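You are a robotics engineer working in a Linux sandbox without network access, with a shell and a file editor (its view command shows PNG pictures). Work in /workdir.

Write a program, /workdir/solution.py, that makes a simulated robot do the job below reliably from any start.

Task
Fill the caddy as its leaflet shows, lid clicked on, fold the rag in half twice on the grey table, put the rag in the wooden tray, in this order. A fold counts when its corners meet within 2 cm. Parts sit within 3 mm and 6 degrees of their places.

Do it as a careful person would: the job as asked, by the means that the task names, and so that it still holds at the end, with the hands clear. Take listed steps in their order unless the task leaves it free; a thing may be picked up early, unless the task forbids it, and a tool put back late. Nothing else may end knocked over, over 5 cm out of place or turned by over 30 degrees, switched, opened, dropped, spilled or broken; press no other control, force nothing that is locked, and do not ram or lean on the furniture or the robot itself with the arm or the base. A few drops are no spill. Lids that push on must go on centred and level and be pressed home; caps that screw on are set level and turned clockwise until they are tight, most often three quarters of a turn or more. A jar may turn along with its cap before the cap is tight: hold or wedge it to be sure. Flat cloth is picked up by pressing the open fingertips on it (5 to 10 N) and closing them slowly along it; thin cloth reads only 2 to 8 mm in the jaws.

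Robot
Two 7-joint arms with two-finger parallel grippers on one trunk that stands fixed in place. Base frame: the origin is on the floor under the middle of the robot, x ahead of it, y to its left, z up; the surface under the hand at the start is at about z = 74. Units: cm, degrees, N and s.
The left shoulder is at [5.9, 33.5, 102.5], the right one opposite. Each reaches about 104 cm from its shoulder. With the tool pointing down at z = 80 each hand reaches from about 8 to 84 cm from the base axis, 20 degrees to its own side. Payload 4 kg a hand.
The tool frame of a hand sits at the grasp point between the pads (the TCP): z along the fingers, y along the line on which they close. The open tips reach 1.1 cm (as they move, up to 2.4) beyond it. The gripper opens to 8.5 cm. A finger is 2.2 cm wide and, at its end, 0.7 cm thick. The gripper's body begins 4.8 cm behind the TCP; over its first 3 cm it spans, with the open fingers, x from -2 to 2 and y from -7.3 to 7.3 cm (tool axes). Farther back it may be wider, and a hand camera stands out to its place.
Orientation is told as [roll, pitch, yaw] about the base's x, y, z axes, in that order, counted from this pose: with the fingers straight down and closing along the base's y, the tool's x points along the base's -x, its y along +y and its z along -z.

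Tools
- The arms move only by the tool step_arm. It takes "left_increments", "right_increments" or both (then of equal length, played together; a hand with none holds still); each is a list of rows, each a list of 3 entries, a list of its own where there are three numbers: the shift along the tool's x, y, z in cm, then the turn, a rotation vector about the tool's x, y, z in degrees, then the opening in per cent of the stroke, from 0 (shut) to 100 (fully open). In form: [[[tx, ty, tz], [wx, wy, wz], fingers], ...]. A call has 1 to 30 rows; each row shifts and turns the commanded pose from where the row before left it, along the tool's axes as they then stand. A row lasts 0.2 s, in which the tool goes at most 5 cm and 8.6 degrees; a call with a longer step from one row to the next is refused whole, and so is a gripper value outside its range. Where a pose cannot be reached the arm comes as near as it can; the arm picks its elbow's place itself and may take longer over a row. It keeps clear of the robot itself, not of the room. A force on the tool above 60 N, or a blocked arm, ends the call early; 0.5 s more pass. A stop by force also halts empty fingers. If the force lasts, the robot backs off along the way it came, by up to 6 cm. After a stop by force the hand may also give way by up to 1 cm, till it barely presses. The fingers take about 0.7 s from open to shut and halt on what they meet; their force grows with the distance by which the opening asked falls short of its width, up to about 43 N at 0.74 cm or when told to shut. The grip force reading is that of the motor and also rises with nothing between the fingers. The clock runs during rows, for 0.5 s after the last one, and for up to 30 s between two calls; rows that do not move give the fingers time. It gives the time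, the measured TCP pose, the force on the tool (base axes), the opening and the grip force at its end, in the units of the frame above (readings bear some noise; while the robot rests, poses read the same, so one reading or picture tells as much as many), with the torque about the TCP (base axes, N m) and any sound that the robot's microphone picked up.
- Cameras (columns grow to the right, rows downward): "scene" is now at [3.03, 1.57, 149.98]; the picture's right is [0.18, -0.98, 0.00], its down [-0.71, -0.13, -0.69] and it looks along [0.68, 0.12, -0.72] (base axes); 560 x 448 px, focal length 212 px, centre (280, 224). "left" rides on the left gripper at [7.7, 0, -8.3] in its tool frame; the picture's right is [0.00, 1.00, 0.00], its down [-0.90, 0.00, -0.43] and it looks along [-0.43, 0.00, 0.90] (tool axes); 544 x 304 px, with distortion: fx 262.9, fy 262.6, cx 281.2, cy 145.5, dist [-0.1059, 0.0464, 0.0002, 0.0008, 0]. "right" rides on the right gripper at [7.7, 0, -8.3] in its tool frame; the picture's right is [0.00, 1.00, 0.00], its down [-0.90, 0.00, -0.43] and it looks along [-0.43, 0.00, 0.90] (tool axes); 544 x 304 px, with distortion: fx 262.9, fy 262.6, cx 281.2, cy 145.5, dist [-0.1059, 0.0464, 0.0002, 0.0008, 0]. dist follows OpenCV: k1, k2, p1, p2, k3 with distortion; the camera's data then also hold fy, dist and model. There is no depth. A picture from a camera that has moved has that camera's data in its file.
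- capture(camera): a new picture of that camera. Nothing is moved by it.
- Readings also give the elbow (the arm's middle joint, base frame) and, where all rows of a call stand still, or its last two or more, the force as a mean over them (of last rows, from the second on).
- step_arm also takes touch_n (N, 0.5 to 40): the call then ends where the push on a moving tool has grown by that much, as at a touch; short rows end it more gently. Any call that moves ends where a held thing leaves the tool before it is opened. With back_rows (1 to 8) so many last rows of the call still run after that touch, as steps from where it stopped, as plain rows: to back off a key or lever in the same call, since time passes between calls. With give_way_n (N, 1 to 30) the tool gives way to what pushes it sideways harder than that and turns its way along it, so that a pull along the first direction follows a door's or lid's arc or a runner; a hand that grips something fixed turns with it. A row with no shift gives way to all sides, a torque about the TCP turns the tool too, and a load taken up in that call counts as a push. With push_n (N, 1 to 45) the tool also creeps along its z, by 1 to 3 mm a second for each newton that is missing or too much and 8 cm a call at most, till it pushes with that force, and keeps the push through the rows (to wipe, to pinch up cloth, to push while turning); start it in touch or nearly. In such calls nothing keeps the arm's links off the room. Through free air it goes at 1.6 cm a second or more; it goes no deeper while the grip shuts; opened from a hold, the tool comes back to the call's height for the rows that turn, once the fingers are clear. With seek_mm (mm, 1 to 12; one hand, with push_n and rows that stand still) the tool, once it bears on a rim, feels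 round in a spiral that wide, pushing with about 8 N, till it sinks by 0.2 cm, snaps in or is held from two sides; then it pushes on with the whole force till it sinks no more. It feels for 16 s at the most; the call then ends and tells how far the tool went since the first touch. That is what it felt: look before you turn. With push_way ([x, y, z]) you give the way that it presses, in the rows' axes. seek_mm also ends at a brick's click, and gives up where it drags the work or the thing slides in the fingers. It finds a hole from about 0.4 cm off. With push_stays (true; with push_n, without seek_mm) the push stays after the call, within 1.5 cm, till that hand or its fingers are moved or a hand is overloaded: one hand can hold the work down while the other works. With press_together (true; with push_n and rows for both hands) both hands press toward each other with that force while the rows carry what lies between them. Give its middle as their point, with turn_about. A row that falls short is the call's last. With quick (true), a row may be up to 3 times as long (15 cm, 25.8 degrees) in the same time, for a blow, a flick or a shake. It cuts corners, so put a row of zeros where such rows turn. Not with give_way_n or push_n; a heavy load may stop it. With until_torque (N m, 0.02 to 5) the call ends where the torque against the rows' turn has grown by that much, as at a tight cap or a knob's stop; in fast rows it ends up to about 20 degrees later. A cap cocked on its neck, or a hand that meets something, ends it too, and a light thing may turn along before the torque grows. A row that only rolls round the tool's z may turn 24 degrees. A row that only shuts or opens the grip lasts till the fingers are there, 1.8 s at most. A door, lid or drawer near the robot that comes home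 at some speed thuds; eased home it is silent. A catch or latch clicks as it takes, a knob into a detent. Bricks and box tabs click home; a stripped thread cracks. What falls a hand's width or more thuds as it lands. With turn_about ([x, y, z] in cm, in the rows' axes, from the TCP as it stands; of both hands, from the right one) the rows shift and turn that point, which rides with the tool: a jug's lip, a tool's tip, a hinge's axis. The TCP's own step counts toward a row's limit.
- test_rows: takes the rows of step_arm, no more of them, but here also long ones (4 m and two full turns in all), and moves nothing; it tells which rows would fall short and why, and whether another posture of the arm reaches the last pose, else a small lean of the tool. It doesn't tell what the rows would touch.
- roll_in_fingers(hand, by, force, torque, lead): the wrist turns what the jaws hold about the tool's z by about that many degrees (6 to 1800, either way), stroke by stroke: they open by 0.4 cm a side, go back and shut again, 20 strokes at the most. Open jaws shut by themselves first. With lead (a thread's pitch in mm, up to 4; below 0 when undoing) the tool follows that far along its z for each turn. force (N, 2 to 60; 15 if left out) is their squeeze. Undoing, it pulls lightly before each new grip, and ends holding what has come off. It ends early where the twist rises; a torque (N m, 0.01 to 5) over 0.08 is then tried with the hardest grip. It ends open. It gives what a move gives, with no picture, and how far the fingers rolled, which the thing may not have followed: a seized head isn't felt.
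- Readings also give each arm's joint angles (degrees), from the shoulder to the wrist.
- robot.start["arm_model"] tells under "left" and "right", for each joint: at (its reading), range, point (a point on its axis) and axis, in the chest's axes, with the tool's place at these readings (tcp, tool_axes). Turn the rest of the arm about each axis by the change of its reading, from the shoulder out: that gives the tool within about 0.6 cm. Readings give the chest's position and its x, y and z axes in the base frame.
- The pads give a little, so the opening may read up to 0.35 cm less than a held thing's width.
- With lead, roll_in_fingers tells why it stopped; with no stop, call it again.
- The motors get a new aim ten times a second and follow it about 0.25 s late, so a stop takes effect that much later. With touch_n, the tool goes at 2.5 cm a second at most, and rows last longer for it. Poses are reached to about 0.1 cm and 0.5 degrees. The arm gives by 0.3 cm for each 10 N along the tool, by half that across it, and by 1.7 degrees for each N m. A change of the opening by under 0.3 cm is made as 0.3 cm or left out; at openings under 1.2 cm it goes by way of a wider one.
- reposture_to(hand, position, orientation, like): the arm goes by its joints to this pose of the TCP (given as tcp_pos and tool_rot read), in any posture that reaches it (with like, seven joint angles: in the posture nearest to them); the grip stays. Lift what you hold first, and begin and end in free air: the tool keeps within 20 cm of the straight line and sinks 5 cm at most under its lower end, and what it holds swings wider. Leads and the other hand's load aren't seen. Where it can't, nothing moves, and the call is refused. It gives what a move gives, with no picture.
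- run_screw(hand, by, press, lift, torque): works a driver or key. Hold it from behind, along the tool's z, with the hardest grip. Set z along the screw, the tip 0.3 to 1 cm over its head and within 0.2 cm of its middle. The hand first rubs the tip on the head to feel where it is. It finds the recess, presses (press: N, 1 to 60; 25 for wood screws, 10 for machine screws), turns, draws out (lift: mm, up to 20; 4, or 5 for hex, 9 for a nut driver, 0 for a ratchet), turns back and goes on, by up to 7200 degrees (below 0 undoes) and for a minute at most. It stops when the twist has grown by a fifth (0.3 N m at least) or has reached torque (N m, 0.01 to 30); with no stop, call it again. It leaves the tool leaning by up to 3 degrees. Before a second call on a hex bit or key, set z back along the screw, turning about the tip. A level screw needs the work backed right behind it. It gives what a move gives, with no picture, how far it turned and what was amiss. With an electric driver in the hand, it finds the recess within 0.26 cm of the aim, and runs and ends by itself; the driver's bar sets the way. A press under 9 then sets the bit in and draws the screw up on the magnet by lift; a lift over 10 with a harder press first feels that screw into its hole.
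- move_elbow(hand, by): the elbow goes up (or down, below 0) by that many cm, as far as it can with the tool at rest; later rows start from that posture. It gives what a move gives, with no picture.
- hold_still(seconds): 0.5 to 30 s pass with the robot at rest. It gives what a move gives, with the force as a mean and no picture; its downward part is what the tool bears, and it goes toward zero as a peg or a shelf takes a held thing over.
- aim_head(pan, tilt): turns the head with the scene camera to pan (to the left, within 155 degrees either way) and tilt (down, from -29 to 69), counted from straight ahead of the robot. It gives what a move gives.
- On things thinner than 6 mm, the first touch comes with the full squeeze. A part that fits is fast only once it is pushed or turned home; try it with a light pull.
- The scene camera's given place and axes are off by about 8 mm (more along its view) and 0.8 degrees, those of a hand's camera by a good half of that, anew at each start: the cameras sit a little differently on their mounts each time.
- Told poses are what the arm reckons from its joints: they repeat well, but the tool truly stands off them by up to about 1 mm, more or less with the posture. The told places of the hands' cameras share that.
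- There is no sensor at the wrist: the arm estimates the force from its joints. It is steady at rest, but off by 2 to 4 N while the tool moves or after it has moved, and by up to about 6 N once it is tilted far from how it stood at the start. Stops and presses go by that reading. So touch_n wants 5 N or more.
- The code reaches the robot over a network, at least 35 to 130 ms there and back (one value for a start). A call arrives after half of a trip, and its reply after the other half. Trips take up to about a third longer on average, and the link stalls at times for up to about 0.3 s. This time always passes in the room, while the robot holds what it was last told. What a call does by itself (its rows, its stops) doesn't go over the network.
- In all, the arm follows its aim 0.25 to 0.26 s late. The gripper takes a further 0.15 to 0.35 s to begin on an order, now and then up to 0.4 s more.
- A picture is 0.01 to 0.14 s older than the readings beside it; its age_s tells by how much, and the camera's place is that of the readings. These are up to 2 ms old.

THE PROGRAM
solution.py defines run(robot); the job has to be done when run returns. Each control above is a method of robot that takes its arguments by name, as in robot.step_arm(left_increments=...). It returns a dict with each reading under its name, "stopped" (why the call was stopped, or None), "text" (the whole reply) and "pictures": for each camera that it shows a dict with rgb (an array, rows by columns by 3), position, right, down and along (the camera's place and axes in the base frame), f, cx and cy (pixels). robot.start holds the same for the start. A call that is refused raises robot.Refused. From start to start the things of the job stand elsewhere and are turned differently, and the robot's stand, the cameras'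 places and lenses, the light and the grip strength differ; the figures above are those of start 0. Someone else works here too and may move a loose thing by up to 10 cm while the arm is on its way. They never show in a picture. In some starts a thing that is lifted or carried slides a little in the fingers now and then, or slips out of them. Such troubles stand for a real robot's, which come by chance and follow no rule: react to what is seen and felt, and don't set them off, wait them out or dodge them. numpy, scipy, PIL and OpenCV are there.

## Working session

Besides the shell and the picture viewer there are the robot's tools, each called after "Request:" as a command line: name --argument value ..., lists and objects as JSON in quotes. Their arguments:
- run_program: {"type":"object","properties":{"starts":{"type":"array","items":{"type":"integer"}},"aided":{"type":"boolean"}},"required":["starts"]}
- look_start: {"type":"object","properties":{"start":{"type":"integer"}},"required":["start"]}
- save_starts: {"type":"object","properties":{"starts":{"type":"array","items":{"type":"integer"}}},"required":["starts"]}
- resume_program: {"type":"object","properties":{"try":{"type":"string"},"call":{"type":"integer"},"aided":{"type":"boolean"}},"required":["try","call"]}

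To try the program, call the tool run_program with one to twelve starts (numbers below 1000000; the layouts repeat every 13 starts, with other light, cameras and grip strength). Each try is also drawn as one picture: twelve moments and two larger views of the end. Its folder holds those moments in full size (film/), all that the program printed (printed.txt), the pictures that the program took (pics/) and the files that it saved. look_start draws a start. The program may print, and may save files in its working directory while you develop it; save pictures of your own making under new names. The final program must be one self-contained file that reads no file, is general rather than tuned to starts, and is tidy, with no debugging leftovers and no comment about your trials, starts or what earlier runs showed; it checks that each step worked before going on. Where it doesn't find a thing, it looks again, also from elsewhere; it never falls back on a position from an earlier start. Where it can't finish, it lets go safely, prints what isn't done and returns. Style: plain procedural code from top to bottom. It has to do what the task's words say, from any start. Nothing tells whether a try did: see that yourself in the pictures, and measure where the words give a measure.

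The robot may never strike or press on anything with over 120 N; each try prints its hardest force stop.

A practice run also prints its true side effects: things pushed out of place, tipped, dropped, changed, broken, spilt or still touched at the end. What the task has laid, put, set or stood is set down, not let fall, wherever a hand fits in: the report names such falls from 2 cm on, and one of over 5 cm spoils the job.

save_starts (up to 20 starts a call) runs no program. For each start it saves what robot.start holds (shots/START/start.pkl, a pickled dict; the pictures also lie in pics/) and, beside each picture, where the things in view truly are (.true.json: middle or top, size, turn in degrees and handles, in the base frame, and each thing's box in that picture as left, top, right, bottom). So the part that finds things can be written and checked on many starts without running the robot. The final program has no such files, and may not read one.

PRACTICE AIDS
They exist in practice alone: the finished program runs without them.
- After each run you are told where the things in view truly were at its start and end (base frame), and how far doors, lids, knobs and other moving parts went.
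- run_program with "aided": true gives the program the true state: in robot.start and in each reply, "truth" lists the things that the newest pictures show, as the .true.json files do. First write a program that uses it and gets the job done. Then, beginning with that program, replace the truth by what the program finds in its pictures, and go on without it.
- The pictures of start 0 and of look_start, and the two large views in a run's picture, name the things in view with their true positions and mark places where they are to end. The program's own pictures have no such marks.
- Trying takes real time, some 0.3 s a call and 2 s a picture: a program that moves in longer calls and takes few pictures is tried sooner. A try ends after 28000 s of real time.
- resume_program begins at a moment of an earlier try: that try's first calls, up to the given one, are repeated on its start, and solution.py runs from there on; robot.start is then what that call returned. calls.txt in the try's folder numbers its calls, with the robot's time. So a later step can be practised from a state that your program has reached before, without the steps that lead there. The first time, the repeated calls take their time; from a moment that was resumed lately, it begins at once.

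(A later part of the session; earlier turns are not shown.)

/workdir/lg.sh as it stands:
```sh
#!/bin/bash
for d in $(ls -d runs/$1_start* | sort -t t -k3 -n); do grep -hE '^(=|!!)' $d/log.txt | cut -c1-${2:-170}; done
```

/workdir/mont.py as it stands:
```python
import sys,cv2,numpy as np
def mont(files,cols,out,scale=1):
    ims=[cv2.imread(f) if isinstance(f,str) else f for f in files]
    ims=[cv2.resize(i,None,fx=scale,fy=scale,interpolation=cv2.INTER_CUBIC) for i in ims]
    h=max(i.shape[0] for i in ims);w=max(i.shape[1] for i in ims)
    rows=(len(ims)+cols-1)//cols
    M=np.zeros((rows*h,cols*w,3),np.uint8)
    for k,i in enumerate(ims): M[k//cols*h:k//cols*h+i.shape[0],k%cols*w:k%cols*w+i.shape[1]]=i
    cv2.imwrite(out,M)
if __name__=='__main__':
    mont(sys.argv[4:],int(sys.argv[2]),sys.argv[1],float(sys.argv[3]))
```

```bash
cd /workdir && ./lg.sh 018; python3 - <<'EOF'
import glob
from mont import *
F=[]
for s in (1,6,11):
    f=sorted(glob.glob(f'runs/018_start{s}/pics/*right.png'));F.append(f[-5:])
mont([F[j][i] for i in range(5) for j in range(3)],3,'v/a.png',.75)
EOF
```

```text
== start 1 {}
= fold1A [0.48, 0.4] [-0.4  0.9  0.1] [-0.4  0.8  0.2] 75.4 open side 3.8
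= pinch [0.36, 0.32] [-2.4 -1.9  0.1] [-2.7 -1.5 -0.3]
= top [0.36, 0.32] [-2.3 -1.5 -1.3] [-1.2 -1.1 -2.8]
= laid [-9.1  0.2  0.9] [-3.3 -1.4  0.4] [-2.1 -0.8  0.1] [-9.1  0.8  0.8] 7.2 77.4
= open [-9.2  0.4  0.9] [-3.4 -1.5  0.3] [-2.1 -0.9  0.1] [-9.3  1.1  0.7] 7.4 77.8
= brush [-5.3  0.2  0.8] [-2.1 -1.9  0.3] [-0.8 -1.6  0.1] [-5.5  1.1  0.7] 5.4 77.6
= END [-3.7  0.2  1. ] [-2.  -1.9  0.3] [-0.7 -1.6  0.1] [-4.2  1.1  0.7] 4.5 76.6
== start 3 {'zb': 1.0}
= fold1A [0.29, 0.2] [-0.7  0.9  0.1] [-0.2  0.7  0.2] 75.5 open side 3.8
= pinch [0.29, 0.44] [-2.6 -1.9 -0.1] [-2.1 -1.3 -0.2]
= top [0.29, 0.4] [-1.9 -1.7 -2. ] [-3.   2.  -6.5]
= laid [-9.2  0.2  1.2] [-2.2 -0.2  0.3] [-1.2  0.   0.1] [-12.6   3.5   0.6] 11.9 77.6
= open [-8.7  0.2  1. ] [-2.2 -0.3  0.3] [-1.2  0.   0.1] [-12.3   3.4   0.5] 11.5 77.4
= brush [-4.4 -0.1  0.7] [ 1.5 -0.5  0.3] [ 2.4 -0.2  0.1] [-8.2  3.4  0.5] 11.2 77.4
= END [-2.1  0.1  1. ] [ 2.5 -1.2  0.3] [ 3.4 -1.   0.1] [-6.2  4.   0.5] 10.8 77.2
== start 4 {'zb': 2}
= fold1A [0.25, 0.25] [-0.7  0.7  0.1] [-0.2  0.7  0.2] 75.4 open side 4.0
= pinch [0.25, 0.32] [-2.9 -1.8  0. ] [-3.7 -1.3 -0.2]
= top [0.25, 0.29] [-1.5 -1.8 -2.4] [ -3.6  12.3 -11.9]
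= laid [-9.  -0.1  0.5] [-2.8 -1.   0.3] [-1.5 -0.4  0.1] [-16.8  11.9   0.7] 19.7 77.3
= open [-9.4  0.2  0.7] [-2.9 -1.   0.3] [-1.5 -0.4  0.1] [-16.9  12.    0.6] 19.8 77.2
= brush [-7.6  0.6  0.7] [-2.9 -1.   0.3] [-1.5 -0.4  0.1] [-15.1  13.2   2.2] 19.4 77.0
= END [-6.4  0.5  0.6] [-2.9 -1.   0.3] [-1.5 -0.4  0.1] [-14.2  13.8   2.3] 19.2 77.7
== start 6 {'d': 3.7}
= fold1A [0.23, 0.2] [-0.7  0.8  0.1] [-0.3  0.6  0.2] 75.5 open side 4.1
= pinch [0.4, 0.36] [-1.6 -2.  -0.3] [-1.3 -1.4 -0.4]
= top [0.4, 0.36] [-1.1 -2.2 -1.3] [-0.3 -1.4 -1.8]
= laid [-7.2 -0.5  1.2] [-2.7 -0.6  0.3] [-1.5  0.2  0.1] [-6.6  0.2  0.7] 5.9 77.7
= open [-5.8 -0.4  0.8] [-2.7 -0.6  0.2] [-1.5  0.2  0.1] [-4.9 -0.   0.8] 4.4 77.3
= brush [-4.1 -0.3  0.8] [-2.7 -0.6  0.3] [-1.5  0.2  0.1] [-4.9  0.2  0.8] 3.5 77.3
= END [6.7 1.8 0.1] [-2.7 -0.6  0.3] [-1.5  0.2  0.1] [4.8 2.1 0.7] 9.7 76.4
== start 10 {'d': 2.7, 'w': 4.2}
= fold1A [0.19, 0.19] [-0.6  1.   0.1] [-0.4  0.6  0.2] 75.5 open side 4.0
= pinch [0.24, 0.35] [-1.  -2.1 -0.2] [-1.8 -1.4 -0.2]
= top [0.24, 0.35] [-0.3 -1.8 -1.3] [-4.2  1.  -3.5]
= laid [-5.2 -0.2  0.8] [-2.8 -0.4  0.3] [-1.9  0.   0.1] [-4.   2.7  1.1] 3.5 78.4
= open [-5.4  0.6  0.4] [-2.9 -0.4  0.3] [-2.  -0.1  0.1] [-3.9  2.6  0.9] 3.5 78.6
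= brush [-3.5  0.4  0.5] [-2.9 -0.4  0.3] [-2.  -0.1  0.1] [-3.9  2.4  0.8] 3.2 79.6
= END [ 4.2 -0.3  1. ] [-2.9 -0.5  0.3] [-2.  -0.1  0.1] [-4.4  1.8  0.7] 8.8 79.4
== start 11 {'d': 2.0, 'w': 4.5}
= fold1A [0.52, 0.28] [-0.1  1.   0.1] [-0.1  1.   0.2] 75.5 open side 3.8
= pinch [1.12, 0.52] [-0.4 -1.8 -0.2] [-0.2 -1.8 -0.2]
= top [1.12, 0.28] [-0.3 -1.9 -0.2] [ -5.5  12.9 -12.4]
= laid [-4.5 -0.1  1.7] [-2.6 -0.4  0.3] [-1.5 -0.3  0.1] [-16.   14.7   2. ] 21.0 77.5
= open [-4.  -0.2  0.5] [-2.6 -0.4  0.3] [-1.5 -0.3  0.1] [-15.9  14.7   2.3] 20.9 77.9
= brush [2.8 0.1 0.1] [-2.6 -0.4  0.3] [-1.5 -0.3  0.1] [-14.1  15.1   1.9] 22.7 77.3
= END [2.8 0.1 0.1] [-2.6 -0.4  0.3] [-1.5 -0.3  0.1] [-14.1  15.1   2. ] 22.7 77.3
```

View /workdir/v/a.png

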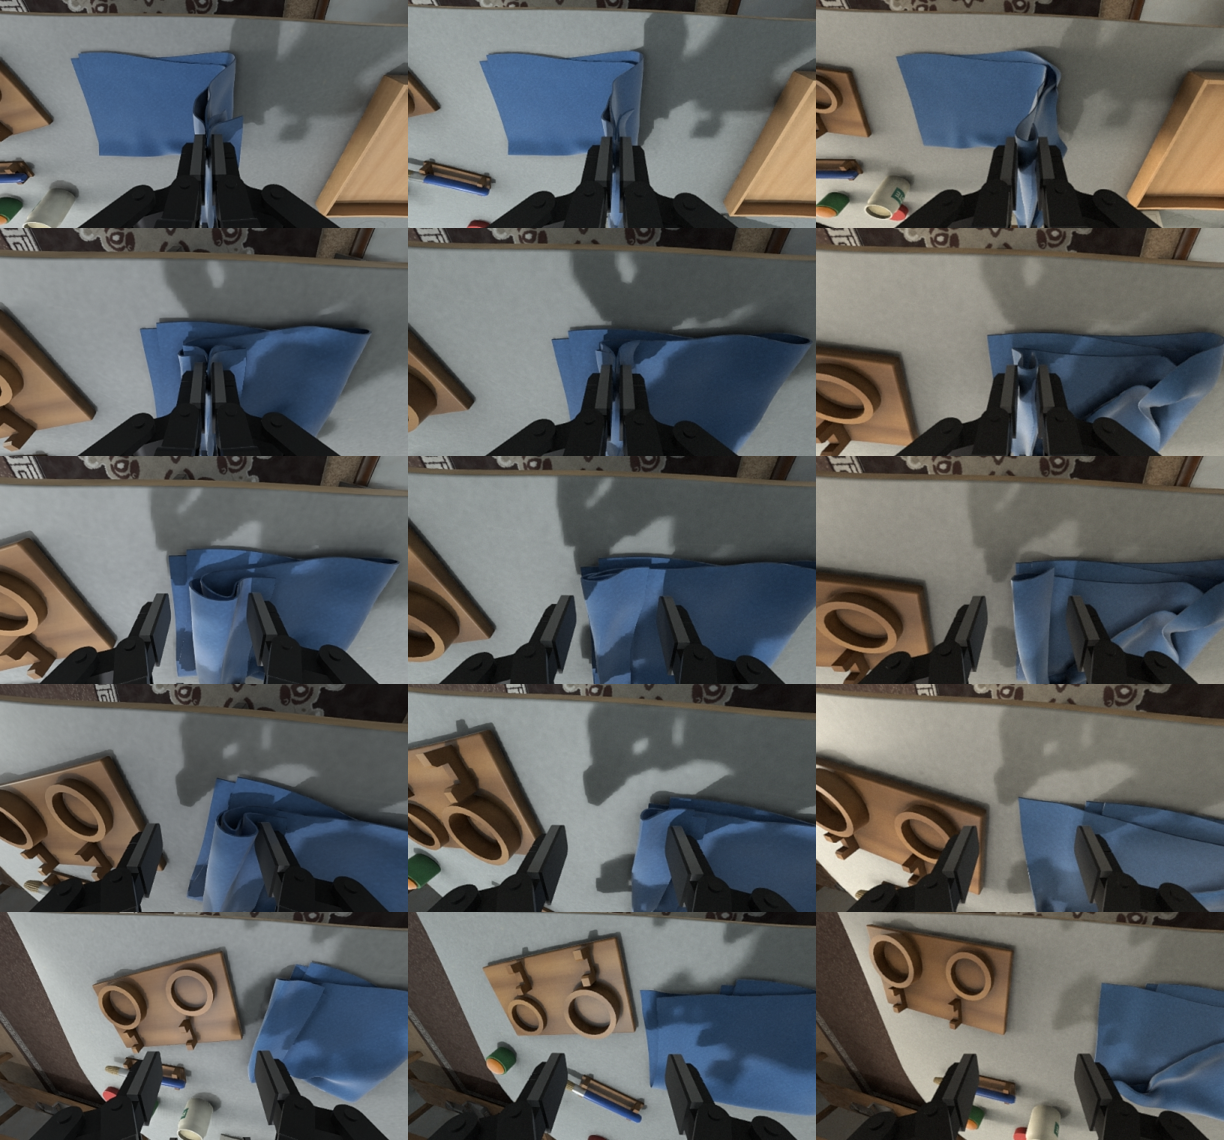

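```bash
cd /workdir; ls; cat lib2.py; cat cloth.py
```

```text
cl2.py
cl3.py
cl4.py
cloth.py
grid.py
kin.py
lg.sh
lib0.py
lib1.py
lib2.py
main.py
mock.py
mont.py
pics
rel.py
runs
shots
solution.py
start0
t1.py
t2.py
v
vis0.py
import numpy as np, cv2, pickle, time, builtins
from scipy.spatial.transform import Rotation as Rot
np.set_printoptions(precision=1,suppress=True,linewidth=200)
R0=np.diag([-1.,1,-1]); UP=np.array([0,0,1.])
S={}; CMD={}
def print(*a):
    with open('log.txt','a') as f: builtins.print(*a,file=f)
def rot(r=0,p=0,y=0): return Rot.from_euler('xyz',[r,p,y],degrees=True).as_matrix()@R0
def down(y): return rot(0,0,y)
def about(ax,deg): return Rot.from_rotvec(np.array(ax)*np.radians(deg)).as_matrix()
def pose(h): return np.array(S['r'][h+'_tcp_pos']),rot(*S['r'][h+'_tool_rot'])
def sync(h): CMD[h]=pose(h)
def begin(robot):
    S['r']=robot.start; S['robot']=robot
    for h in ('left','right'): sync(h)
def extra(): return [l[:110] for l in S['r']['text'].split('\n') if l and not l.startswith(('clock','left_','right_','chest','head pan','left joints','right joints','stops so'))]
def show(tag,hs=('left','right'),J=False):
    r=S['r']
    s=f"  {tag} t={r['clock']}"
    for h in hs:
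        s+=f" | {h[0]} {r[h+'_tcp_pos']} {r[h+'_tool_rot']} F{r[h+'_wrist_force']} w{r[h+'_width']} {r[h+'_finger_force']}"
        if J: s+=f" J{np.round(r[h+'_joint angles']).astype(int).tolist()} e{np.round(r[h+'_elbow']).astype(int).tolist()}"
    print(s.replace(', ',' '),extra() or '')
def path(P,step=4.5,turn=8,**kw):
    robot=S['robot']
    cur={h:CMD[h] for h in P}; rows={h:[] for h in P}
    for k in range(len(next(iter(P.values())))):
        n=1
        for h in P:
            n=max(n,int(np.ceil(np.linalg.norm(np.array(P[h][k][0])-cur[h][0])/step)),int(np.ceil(np.degrees(Rot.from_matrix(cur[h][1].T@P[h][k][1]).magnitude())/turn)))
        for h in P:
            p1,Rb,g=P[h][k];p1=np.array(p1,float);p0,R=cur[h]
            rv=Rot.from_matrix(R.T@Rb).as_rotvec()
            for i in range(n):
                rows[h].append([(R.T@(p1-p0)/n).tolist(),np.degrees(rv/n).tolist(),float(g)])
                R=R@Rot.from_rotvec(rv/n).as_matrix()
            cur[h]=(p1,Rb)
    n=len(next(iter(rows.values())))
    for i in range(0,n,30):
        S['r']=robot.step_arm(**{h+'_increments':rows[h][i:i+30] for h in P},**kw)
        if S['r']['stopped'] or 'out of reach' in S['r']['text']:
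            if 'touch_n' not in kw: print('!!',S['r']['stopped'],extra());show('!!',J=True)
            break
    for h in P:
        CMD[h]=cur[h]
        if S['r']['stopped'] or 'push_n' in kw or np.linalg.norm(pose(h)[0]-cur[h][0])>.35: sync(h)
    return S['r']
def still(G,**kw):
    S['r']=S['robot'].step_arm(**{h+'_increments':[[[0,0,0],[0,0,0],float(g)] for g in G[h]] for h in G},**kw)
    if 'push_n' in kw or S['r']['stopped']:
        for h in G:
            p,R=pose(h); CMD[h]=(p-UP*0.03*max(0,S['r'][h+'_wrist_force'][2]),CMD[h][1])
    return S['r']
def azi(h,p):
    s=1 if h=='left' else -1
    return -s*np.degrees(np.arctan2(p[1]-33.5*s,p[0]-6))
def home(h,p,yaw):
    s=1 if h=='left' else -1
    q1=azi(h,p);q7=s*(180-yaw)-q1
    S['r']=S['robot'].reposture_to(hand=h,position=list(map(float,p)),orientation=[0,0,float((yaw+180)%360-180)],like=[q1,15,0,100,0,65,float(np.clip(q7,-170,170))])
    CMD[h]=(np.array(p,float),down(yaw))
def yawof(h):
    s=1 if h=='left' else -1
    est=180-s*(S['r'][h+'_joint angles'][6]+azi(h,CMD[h][0]))
    y=np.degrees(np.arctan2(-CMD[h][1][0,1],CMD[h][1][1,1]))
    return est+(y-est+180)%360-180
def go(T,**kw):
    y0={h:yawof(h) for h in T};n=max(1,*[int(np.ceil(abs(T[h][1]-y0[h])/90)) for h in T])
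    return path({h:[(CMD[h][0]+(np.array(T[h][0])-CMD[h][0])*(i+1)/n,down(y0[h]+(T[h][1]-y0[h])*(i+1)/n),T[h][2]) for i in range(n)] for h in T},**kw)
def snap(c,name=None):
    r=S['robot'].capture(camera=c)
    p=r['pictures'][c]
    S['T']={t['name']:t for t in r.get('truth',[])}
    if name: pickle.dump((p,{k:v for k,v in r.items() if k!='pictures'}),open(f'snap_{name}.pkl','wb'))
    return p
def gaps(c): return [round(float(np.linalg.norm(c[i]-c[j])),1) for i,j in ((0,3),(1,2),(0,1),(3,2),(0,2),(1,3))]
def rag(c='left',tag=''):
    snap(c)
    t=S['T'].get('rag')
    if t is None: snap('scene'); t=S['T']['rag']
    c=np.array(t['own_corners'])
    print('  rag',tag,str(t['own_corners']).replace(', ',' '),'top',t['top_z'],t['lies_open'],gaps(c))
    S['open']=t['lies_open'];S['top']=t['top_z']
    return c
def ext(w): return float(np.interp(w,[0,1.73,3.44,5.12,6.84,8.52],[2.42,2.44,2.33,2.08,1.68,1.09]))
def pct(w): return float(np.clip(w/8.52*100,0,100))
def W(h): return S['r'][h+'_width']
def pinch(hs,w,n=7,rows=12):
    g=pct(w)
    still({h:[g]*4 for h in hs},push_n=n);show('push',hs)
    still({h:list(np.linspace(g,0,rows))+[0,0] for h in hs},push_n=n);show('shut',hs)
def frame(v):
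    v=np.array([v[0],v[1],0]);v/=np.linalg.norm(v);return v,np.array([-v[1],v[0],0]),np.degrees(np.arctan2(v[1],v[0]))
def tcp(tip,R,w=0):
    z=R[:,2];s=np.linalg.norm(z[:2])
    return tip-z*ext(w)+UP*1.1*s
def which(robot):
    T={t['name']:t for t in robot.start['truth']}
    c=np.array(T['rag']['own_corners'])
    L=[440,403,405,409,348,311,304,368,-1,397,325,291,407];k=int(round(c[0,0]*10))
    return (L.index(k) if k in L else 8),c,T
def pinch(hs,w,n=7,rows=12,unload=False):
    g=pct(w)
    still({h:[g]*8 for h in hs},push_n=n);show('push',hs)
    still({h:list(np.linspace(g,0,rows))+[0,0] for h in hs},push_n=n);show('shut',hs)
    if unload:
        path({h:[(CMD[h][0]+UP*z,CMD[h][1],0) for z in (.1,.2,.3,.4,.5,.5,.5,.5)] for h in hs});show('unload',hs)
def arc(G,R,f,pts,g=0,**kw):
    ax=np.cross(UP,f)
    P={h:[] for h in G}
    for h in G:
        for s,z,t in pts:
            Rt=about(ax,t)@R[h];P[h].append((G[h]+s*f+z*UP-2.42*Rt[:,2],Rt,g))
    path(P,**kw)
def release(hs,g=28):
    still({h:[g]*3 for h in hs})
    path({h:[(CMD[h][0]-CMD[h][1][:,2]*5,CMD[h][1],g)] for h in hs},step=1)
    path({h:[(CMD[h][0]+UP*14,CMD[h][1],g)] for h in hs})
def rel(c,f):
    B=np.array([f,np.cross(UP,f),UP]);m=c.mean(0)
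    return ' '.join('(%+.1f %+.1f %+.1f)'%tuple(B@(x-m)) for x in c)
def fold(G,R,f,L,up,dn,w,n=7,tag='',**kw):
    g=pct(w)
    path({h:[(tcp(G[h],R[h],w)+12*UP,R[h],g),(tcp(G[h],R[h],w)+1*UP,R[h],g)] for h in G});show('above',J=True)
    pinch(list(G),w,n,**kw);o=f'{tag} w={[W(h) for h in G]}'
    arc(G,R,f,up,step=2);show('lift',J=True)
    c=rag('left','hang'+tag);o+=f'{[W(h) for h in G]} hang {rel(c,f)} z{c[:,2].mean()-74-up[-1][1]:.1f}'
    arc(G,R,f,dn,step=1.5);show('laid',J=True)
    c=rag('left','laid'+tag);o+=f'\n=      laid {rel(c,f)} {max(gaps(c))}'
    release(list(G))
    c=rag('left','end'+tag);snap('right');o+=f'\n=      end  {rel(c,f)} MAX {max(gaps(c))} top {S["top"]} {S["open"]}'
    S['o']=o
    return c
def optionI(c,w=5,io=1,ic=2.5,t=6,n=7,bias=0,**kw):
    ex,ey,a=frame(c[3]-c[0]+c[2]-c[1]);c[:,2]=74
    home('left',[45,20,100],a+270);home('right',[45,-22,100],a+90)
    G={'left':(c[0]+c[3])/2-3*ey-.4*ex,'right':(c[1]+c[2])/2+3*ey-.2*ex}
    c=fold(G,{'left':down(a-90),'right':down(a+90)},ex,15,[(-4,9,0),(-16,16,0)],[(-10,11,0),(-3,5,20),(1,1.2,30)],4.5,tag='1')
    print('= fold1',c[0]-c[3],c[1]-c[2],S['top'])
    e=c[0]+c[3]-c[1]-c[2];ex,ey,a=frame([e[1],-e[0]]);m=c.mean(0)+bias*ey;m[2]=74
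    R={'left':about(ey,t)@down(a+180),'right':about(ey,-t)@down(a)}
    G={'right':m+io*ex,'left':m+(14.6-ic)*ex}
    go({'right':(G['right']-14*ey-3*ex+22*UP,a+360,50),'left':(G['left']+10*ey+22*UP,a+180,50)})
    return fold(G,R,-ey,18,[(-4,9,0),(-18,20,0)],[(-6,15,0),(4,7,10),(11,1.2,20)],w,n,tag='2',**kw)
def optionII(c,w=5,io=3,ic=3,n=7,bias=0,**kw):
    ex,ey,a=frame(c[3]-c[0]+c[2]-c[1]);c[:,2]=74
    home('left',[45,20,100],a+180);home('right',[40,-22,100],a+180)
    G={'left':(c[2]+c[3])/2-4.5*ex,'right':(c[1]+c[0])/2+5*ex}
    R={'left':about(ey,-10)@down(a+180),'right':down(a+180)}
    go({'right':(G['right']+20*UP,a+180,50),'left':(G['left']+20*UP,a+180,50)})
    c=fold(G,R,-ey,18,[(-4,9,0),(-14,19,0)],[(-6,14,0),(2,7,10),(9,1.2,20)],4.5,tag='1')
    print('= fold1',c[0]-c[1],c[3]-c[2],S['top'])
    ex,ey,a=frame(c[3]-c[0]+c[2]-c[1]);m=c.mean(0)+bias*ex;m[2]=74
    G={'left':m-io*ey,'right':m-(17.6-ic)*ey}
    go({'right':(G['right']-8*ey+22*UP,a+90,50),'left':(G['left']+8*ey+22*UP,a+270,50)})
    return fold(G,{'left':down(a-90),'right':down(a+90)},ex,15,[(-4,9,0),(-21,17,0)],[(-21,11,0),(-12,9,0),(-3,5,20),(2,1.2,30)],w,n,tag='2',**kw)
def carry(G,R,C0,pts,g=0,**kw):
    # pts: (x, y, z, turn about the vertical, lay tilt); C0 is the middle between the finger tips
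    P={h:[] for h in G}
    for x,y,z,yaw,t in pts:
        Z=about(UP,yaw);T=about(S['axis'],t)
        for h in G:
            Rt=Z@T@R[h];P[h].append((np.array([x,y,74+z])+Z@(G[h]-C0)-2.42*Rt[:,2],Rt,g))
    return path(P,**kw)
def second(c,edge,w=6,io=1,ic=2.3,t=6,n=7,bias=.25,yc=3,turn=90,tilt=30,low=11,**kw):
    e=c[0]+c[3]-c[1]-c[2];ex,ey,a=frame([e[1],-e[0]]);m=c.mean(0)+bias*ey;m[2]=74
    R={'left':about(ey,t)@down(a+180),'right':about(ey,-t)@down(a)}
    G={'right':m+io*ex,'left':m+(14.6-ic)*ex};g=pct(w)
    go({'right':(G['right']-14*ey-3*ex+22*UP,a+360,g),'left':(G['left']+10*ey+22*UP,a+180,g)})
    path({h:[(tcp(G[h],R[h],w)+12*UP,R[h],g),(tcp(G[h],R[h],w)+1*UP,R[h],g)] for h in G});show('above',J=True)
    pinch(list(G),w,n,**kw)
    c1=rag('left');sg=-np.sign((c-c.mean(0))@ey)
    print('= pinch w',[(W(h),S['r'][h+'_finger_force']) for h in G],'in',sg*((c1-c)@ey),'left',-sg*((c1-m)@ey),'top',S['top'])
    C=(G['left']+G['right'])/2;S['axis']=ex
    carry(G,R,C,[(C[0],C[1],4,0,0)],step=.7)
    carry(G,R,C,[(C[0],C[1],19,0,0)],step=2)
    c=rag('left','hang');print('= hang w',[(W(h),S['r'][h+'_finger_force']) for h in G],rel(c,-ey),'z %.1f'%(c[:,2].mean()-93),'top',S['top'])
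    T=turn-a
    carry(G,R,C,[(edge-3,yc,19,T,0)],step=2,turn=5);show('turned',J=True)
    carry(G,R,C,[(edge-3,yc,low,T,0),(edge+6,yc,low-2,T,0),(edge+15,yc,5,T,tilt*.7),(edge+21,yc,1.2,T,tilt)],step=1.5);show('laid',J=True)
    f=about(UP,T)@-ey
    c=rag('left','laid');print('= laid',rel(c,f),max(gaps(c)))
    release(list(G))
    c=rag('left','end');snap('right');print('= end ',rel(c,f),'MAX',max(gaps(c)),'top',S['top'],S['open'])
    return c
def first(c,edge):
    ex,ey,a=frame(c[3]-c[0]+c[2]-c[1]);c[:,2]=74
    home('left',[45,20,100],a+270);home('right',[45,-22,100],a+90)
    R={'left':down(a-90),'right':down(a+90)}
    G={'left':(c[0]+c[3])/2-3*ey+.2*ex,'right':(c[1]+c[2])/2+3*ey+.2*ex}
    c=fold(G,R,ex,15,[(-4,9,0),(-20,16,0)],[(-20,11,0),(-12,9,0),(-3,5,20),(2,1.2,30)],5.6,tag='1')
    print('= fold1',c[0]-c[3],c[1]-c[2],S['top'])
    return c
```

```bash
cd /workdir; cat cl2.py; cat cl3.py; cat mock.py; cat lg.sh; cat mont.py; cat vis0.py
```

```text
def grab(G,R,w,n=7,tag=''):
    g=pct(w)
    path({h:[(tcp(G[h],R[h],w)+12*UP,R[h],g),(tcp(G[h],R[h],w)+1*UP,R[h],g)] for h in G});show('above',list(G),J=True)
    pinch(list(G),w,n)
    return [W(h) for h in G]
def f1A(c,edge):
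    ex,ey,a=frame(c[3]-c[0]+c[2]-c[1]);c[:,2]=74
    home('left',[45,20,100],a+270);home('right',[45,-22,100],a+90)
    R={'left':down(a-90),'right':down(a+90)}
    G={'left':(c[0]+c[3])/2-3*ey-.1*ex,'right':(c[1]+c[2])/2+3*ey-.1*ex}
    ws=grab(G,R,4.5)
    arc(G,R,ex,[(-4,9,0),(-20,16,0)],step=2)
    arc(G,R,ex,[(-20,11,0),(-12,9,0),(-3,5,15),(1,1.2,20)],step=1.5);show('laid',J=True)
    release(list(G));c=rag('left')
    print('= fold1A',ws,c[0]-c[3],c[1]-c[2],S['top'])
    return c
def f1B(c,edge,io=3.5,ic=2.5,t=18,w=4.5):
    ex,ey,a=frame(c[3]-c[0]+c[2]-c[1]);c[:,2]=74
    home('left',[45,20,100],a+180);home('right',[40,-22,100],a+180)
    G={'left':(c[2]+c[3])/2-ic*ex,'right':(c[1]+c[0])/2+io*ex}
    R={'left':about(ey,-t)@down(a+180),'right':about(ey,-6)@down(a+180)}
    path({h:[(tcp(G[h],R[h],w)+16*UP-4*ex,R[h],pct(w))] for h in G})
    ws=grab(G,R,w)
    G={h:G[h]-1*ex for h in G}
    arc(G,R,ey,[(-4,9,0),(-14,19,0)],step=2);show('lift',J=True)
    c=rag('left');print('= hang1',rel(c,ey),'z %.1f'%(c[:,2].mean()-93))
    arc(G,R,ey,[(-6,14,0),(2,7,10),(9,1.2,20)],step=1.5);show('laid',J=True)
    release(list(G));c=rag('left')
    print('= fold1B',ws,c[0]-c[1],c[3]-c[2],S['top'])
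    return c
def comb(G,R,C,edge,T,L,yc,tilt=20,low=10):
    carry(G,R,C,[(edge-3,yc,L+1,T,0)],step=2,turn=5);show('out',J=True)
    carry(G,R,C,[(edge-3,yc,low,T,0),(edge+6,yc,low-2,T,0),(edge+L-3,yc,4.5,T,tilt*.7),(edge+L+3,yc,1.2,T,tilt)],step=1.5);show('laid',J=True)
    f=np.array([1.,0,0])
    c=rag('left','laid');print('= laid',rel(c,f),max(gaps(c)))
    release(list(G))
    c=rag('left','end');print('= end ',rel(c,f),'MAX',max(gaps(c)),'top',S['top'],S['open'],'at',c.mean(0)-[edge,yc,74])
    return c
def f2A(c,edge,yc,w=5,io=1,ic=2.3):
    e=c[0]+c[3]-c[1]-c[2];ex,ey,a=frame([e[1],-e[0]]);m=c.mean(0);m[2]=74
    R={'left':about(ey,7)@down(a+180),'right':about(ey,-16)@down(a+180)}
    G={'right':m+io*ex,'left':m+(14.6-ic)*ex};g=pct(w)
    go({'right':(G['right']-14*ey-8*ex+22*UP,a+180,g),'left':(G['left']+10*ey+22*UP,a+180,g)})
    path({h:[(tcp(G[h],R[h],w)+18*UP+(10 if h=='left' else -14)*ey,R[h],g)] for h in G})
    ws=grab(G,R,w);C=(G['left']+G['right'])/2;S['axis']=ex
    carry(G,R,C,[(C[0],C[1],4,0,0)],step=.7);carry(G,R,C,[(C[0],C[1],19,0,0)],step=2)
    c=rag('left','hang');print('= hang',ws,[W(h) for h in G],rel(c,-ey),'z %.1f'%(c[:,2].mean()-93))
    return comb(G,R,C,edge,90-a,18,yc)
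def f2B(c,edge,yc,w=5,io=2.5,ic=2.5):
    ex,ey,a=frame(c[3]-c[0]+c[2]-c[1]);m=c.mean(0);m[2]=74
    G={'right':m+io*ey,'left':m+(17.6-ic)*ey};g=pct(w)
    R={'left':about(ex,-6)@down(a-90),'right':about(ex,6)@down(a+90)}
    go({'right':(G['right']-12*ey+22*UP,a+90,g),'left':(G['left']+10*ey+22*UP,a+270,g)})
    ws=grab(G,R,w);C=(G['left']+G['right'])/2;S['axis']=ey
    carry(G,R,C,[(C[0],C[1],4,0,0)],step=.7);carry(G,R,C,[(C[0],C[1],16,0,0)],step=2)
    c=rag('left','hang');print('= hang',ws,[W(h) for h in G],rel(c,ex),'z %.1f'%(c[:,2].mean()-90))
    return comb(G,R,C,edge,-a,15,yc)
def views(m):
    go({'right':([35,-30,105],90,50)})
    go({'left':(m+[0,0,22],180,100)});snap('left','top')
    go({'left':(m+[4,-6,10],180,100)});snap('left','near')
def f1A(c,edge,yc):
    ex,ey,a=frame(c[3]-c[0]+c[2]-c[1]);c[:,2]=74
    home('left',[45,20,100],a+270);home('right',[45,-22,100],a+90)
    R={'left':down(a-90),'right':down(a+90)}
    G={'left':(c[0]+c[3])/2-3*ey-.1*ex,'right':(c[1]+c[2])/2+3*ey-.1*ex}
    ws=grab(G,R,4.5);C=(G['left']+G['right'])/2;S['axis']=ey
    y=np.clip(C[1],yc+3 if yc<3 else yc-2,yc+3)
    carry(G,R,C,[(C[0]-4,C[1],9,0,0),(edge-2,y,16,-a,0)],step=3)
    carry(G,R,C,[(edge-2,y,11,-a,0),(edge+6,y,9,-a,0),(edge+13,y,5,-a,10),(edge+17,y,1.2,-a,15)],step=2);show('laid',J=True)
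    release(list(G));c=rag('left')
    print('= fold1A',ws,c[0]-c[3],c[1]-c[2],S['top'],'open side %.1f'%(c[:,0].mean()-edge))
    return c
def f2(c,edge,yc,w=5,io=1,ic=2.3,inner=None,gap=0,bias=0,tn=16,tf=7,n=7,tilt=20):
    e=c[0]+c[3]-c[1]-c[2];ex,ey,a=frame([e[1],-e[0]]);m=c.mean(0)+bias*ey;m[2]=74
    G={'right':m+io*ex,'left':m+(14.6-ic)*ex};g=pct(w)
    if inner is not None:
        F=(c[2]+c[3])/2-.8*ex+bias*ey;F[2]=74;G['right']=F+(inner-1.1)*ex;tn,tf=0,14
    R={'left':about(ey,tf)@down(a+180),'right':about(ey,-tn)@down(a+180)}
    go({'right':(m-12*ey-3*ex+20*UP,a+180,g),'left':(G['left']+14*ey+20*UP,a+180,g)})
    path({h:[(tcp(G[h],R[h],w)+12*UP+(10 if h=='left' else 0)*ey,R[h],g)] for h in G});snap('right','above')
    path({h:[(tcp(G[h],R[h],w)+12*UP,R[h],g),(tcp(G[h],R[h],w)+1*UP,R[h],g)] for h in G});show('above',J=True)
    gp=pct(gap)
    still({h:[g]*8 for h in G},push_n=n);show('push')
    still({h:list(np.linspace(g,gp,12))+[gp,gp] for h in G},push_n=n);show('shut');ws=[W(h) for h in G]
    c1=rag('right');sg=-np.sign((c-c.mean(0))@ey)
    C=(G['left']+G['right'])/2;S['axis']=ex
    carry(G,R,C,[(C[0],C[1],4,0,0)],g=gp,step=.7);snap('right');carry(G,R,C,[(C[0]-3,C[1],19,0,0)],g=gp,step=2)
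    c2=rag('right','hang');print('= in',sg*((c1-c)@ey),ws,[W(h) for h in G],'\n= hang',rel(c2,-ey),'z %.1f'%(c2[:,2].mean()-93))
    T=90-a;L=18;yc=min(yc,3)
    carry(G,R,C,[(edge-3,yc,L+1,T,0)],g=gp,step=2,turn=5);show('out',J=True)
    carry(G,R,C,[(edge-3,yc,10,T,0),(edge+6,yc,8,T,0),(edge+L-3,yc,4.5,T,tilt*.7),(edge+L+1.5,yc,1.2,T,tilt)],g=gp,step=1.5);show('laid',J=True)
    f=np.array([1.,0,0])
    release(list(G))
    c=rag('left','end');print('= end ',rel(c,f),'MAX',max(gaps(c)),'top',S['top'],S['open'])
    return c
import sys,os,pickle,json,runpy,copy,numpy as np
from scipy.spatial.transform import Rotation as Rot
R0=np.diag([-1.,1,-1])
class Refused(Exception): pass
class M:
    Refused=Refused
    def __init__(s,k):
        s.start=pickle.load(open(f'/workdir/shots/{k%13}/start.pkl','rb'))
        s.truth=json.load(open(f'/workdir/shots/{k%13}/pics/000_scene.true.json'))['things'];s.start['truth']=s.truth
        s.r=copy.deepcopy(s.start);s.r['text']='';s.r['stopped']=None
    def step_arm(s,**kw):
        n=set()
        for h in ('left','right'):
            rows=kw.get(h+'_increments')
            if rows is None: continue
            json.dumps(rows);assert 1<=len(rows)<=30;n.add(len(rows))
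            p=np.array(s.r[h+'_tcp_pos']);R=Rot.from_euler('xyz',s.r[h+'_tool_rot'],degrees=True).as_matrix()@R0
            for t,w,g in rows:
                q=3 if kw.get('quick') else 1
                assert np.linalg.norm(t)<=5*q and np.linalg.norm(w)<=8.6*q and 0<=g<=100,(t,w,g)
                p=p+R@t;R=R@Rot.from_rotvec(w,degrees=True).as_matrix()
            s.r[h+'_tcp_pos']=p.round(2).tolist();s.r[h+'_tool_rot']=Rot.from_matrix(R@R0).as_euler('xyz',degrees=True).round(1).tolist();s.r[h+'_width']=round(max(.4,g*.0852),2)
        assert len(n)==1
        s.r['clock']=round(s.r['clock']+.5+.2*n.pop(),1)
        return copy.copy(s.r)
    def reposture_to(s,hand,position,orientation,like=None):
        json.dumps([position,orientation,like]);s.r[hand+'_tcp_pos']=position;s.r[hand+'_tool_rot']=orientation
        if like: s.r[hand+'_joint angles']=like
        return copy.copy(s.r)
    def capture(s,camera): return copy.copy(s.r)
    def __getattr__(s,n): return lambda **kw: copy.copy(s.r)
for k in sys.argv[1:]:
    d=f'/tmp/mock_start{k}';os.makedirs(d,exist_ok=True);os.chdir(d)
    if os.path.exists('log.txt'): os.remove('log.txt')
    m=M(int(k));runpy.run_path('/workdir/solution.py')['run'](m);print('mock ok',k,m.r['clock'])
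#!/bin/bash
for d in $(ls -d runs/$1_start* | sort -t t -k3 -n); do grep -hE '^(=|!!)' $d/log.txt | cut -c1-${2:-170}; done
import sys,cv2,numpy as np
def mont(files,cols,out,scale=1):
    ims=[cv2.imread(f) if isinstance(f,str) else f for f in files]
    ims=[cv2.resize(i,None,fx=scale,fy=scale,interpolation=cv2.INTER_CUBIC) for i in ims]
    h=max(i.shape[0] for i in ims);w=max(i.shape[1] for i in ims)
    rows=(len(ims)+cols-1)//cols
    M=np.zeros((rows*h,cols*w,3),np.uint8)
    for k,i in enumerate(ims): M[k//cols*h:k//cols*h+i.shape[0],k%cols*w:k%cols*w+i.shape[1]]=i
    cv2.imwrite(out,M)
if __name__=='__main__':
    mont(sys.argv[4:],int(sys.argv[2]),sys.argv[1],float(sys.argv[3]))
import numpy as np,cv2,pickle,json
np.set_printoptions(precision=2,suppress=True,linewidth=200)
def project(p,X):
    X=np.asarray(X,float);d=X-p['position'];z=d@p['along'];x=d@p['right']/z;y=d@p['down']/z
    if 'dist' in p:
        k1,k2,p1,p2,k3=p['dist'];r=x*x+y*y;s=1+k1*r+k2*r*r+k3*r**3
        x,y=x*s+2*p1*x*y+p2*(r+2*x*x),y*s+p1*(r+2*y*y)+2*p2*x*y
    return np.stack([p['f']*x+p['cx'],p.get('fy',p['f'])*y+p['cy']],-1)
def ortho(p,c,a,hx,hy,z,s):
    u=np.arange(-hy,hy,1/s);v=np.arange(-hx,hx,1/s);U,V=np.meshgrid(u,v)
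    ex=np.array([np.cos(a),np.sin(a)]);ey=np.array([-ex[1],ex[0]])
    X=np.dstack([c[0]-V*ex[0]-U*ey[0],c[1]-V*ex[1]-U*ey[1],U*0+z])
    q=project(p,X).astype(np.float32)
    return cv2.remap(p['rgb'],q[...,0],q[...,1],cv2.INTER_CUBIC)
def loadpic(f):
    p={k:(np.array(v) if isinstance(v,list) else v) for k,v in json.load(open(f[:-4]+'.json')).items()}
    p['rgb']=cv2.imread(f)[...,::-1].copy();return p
```

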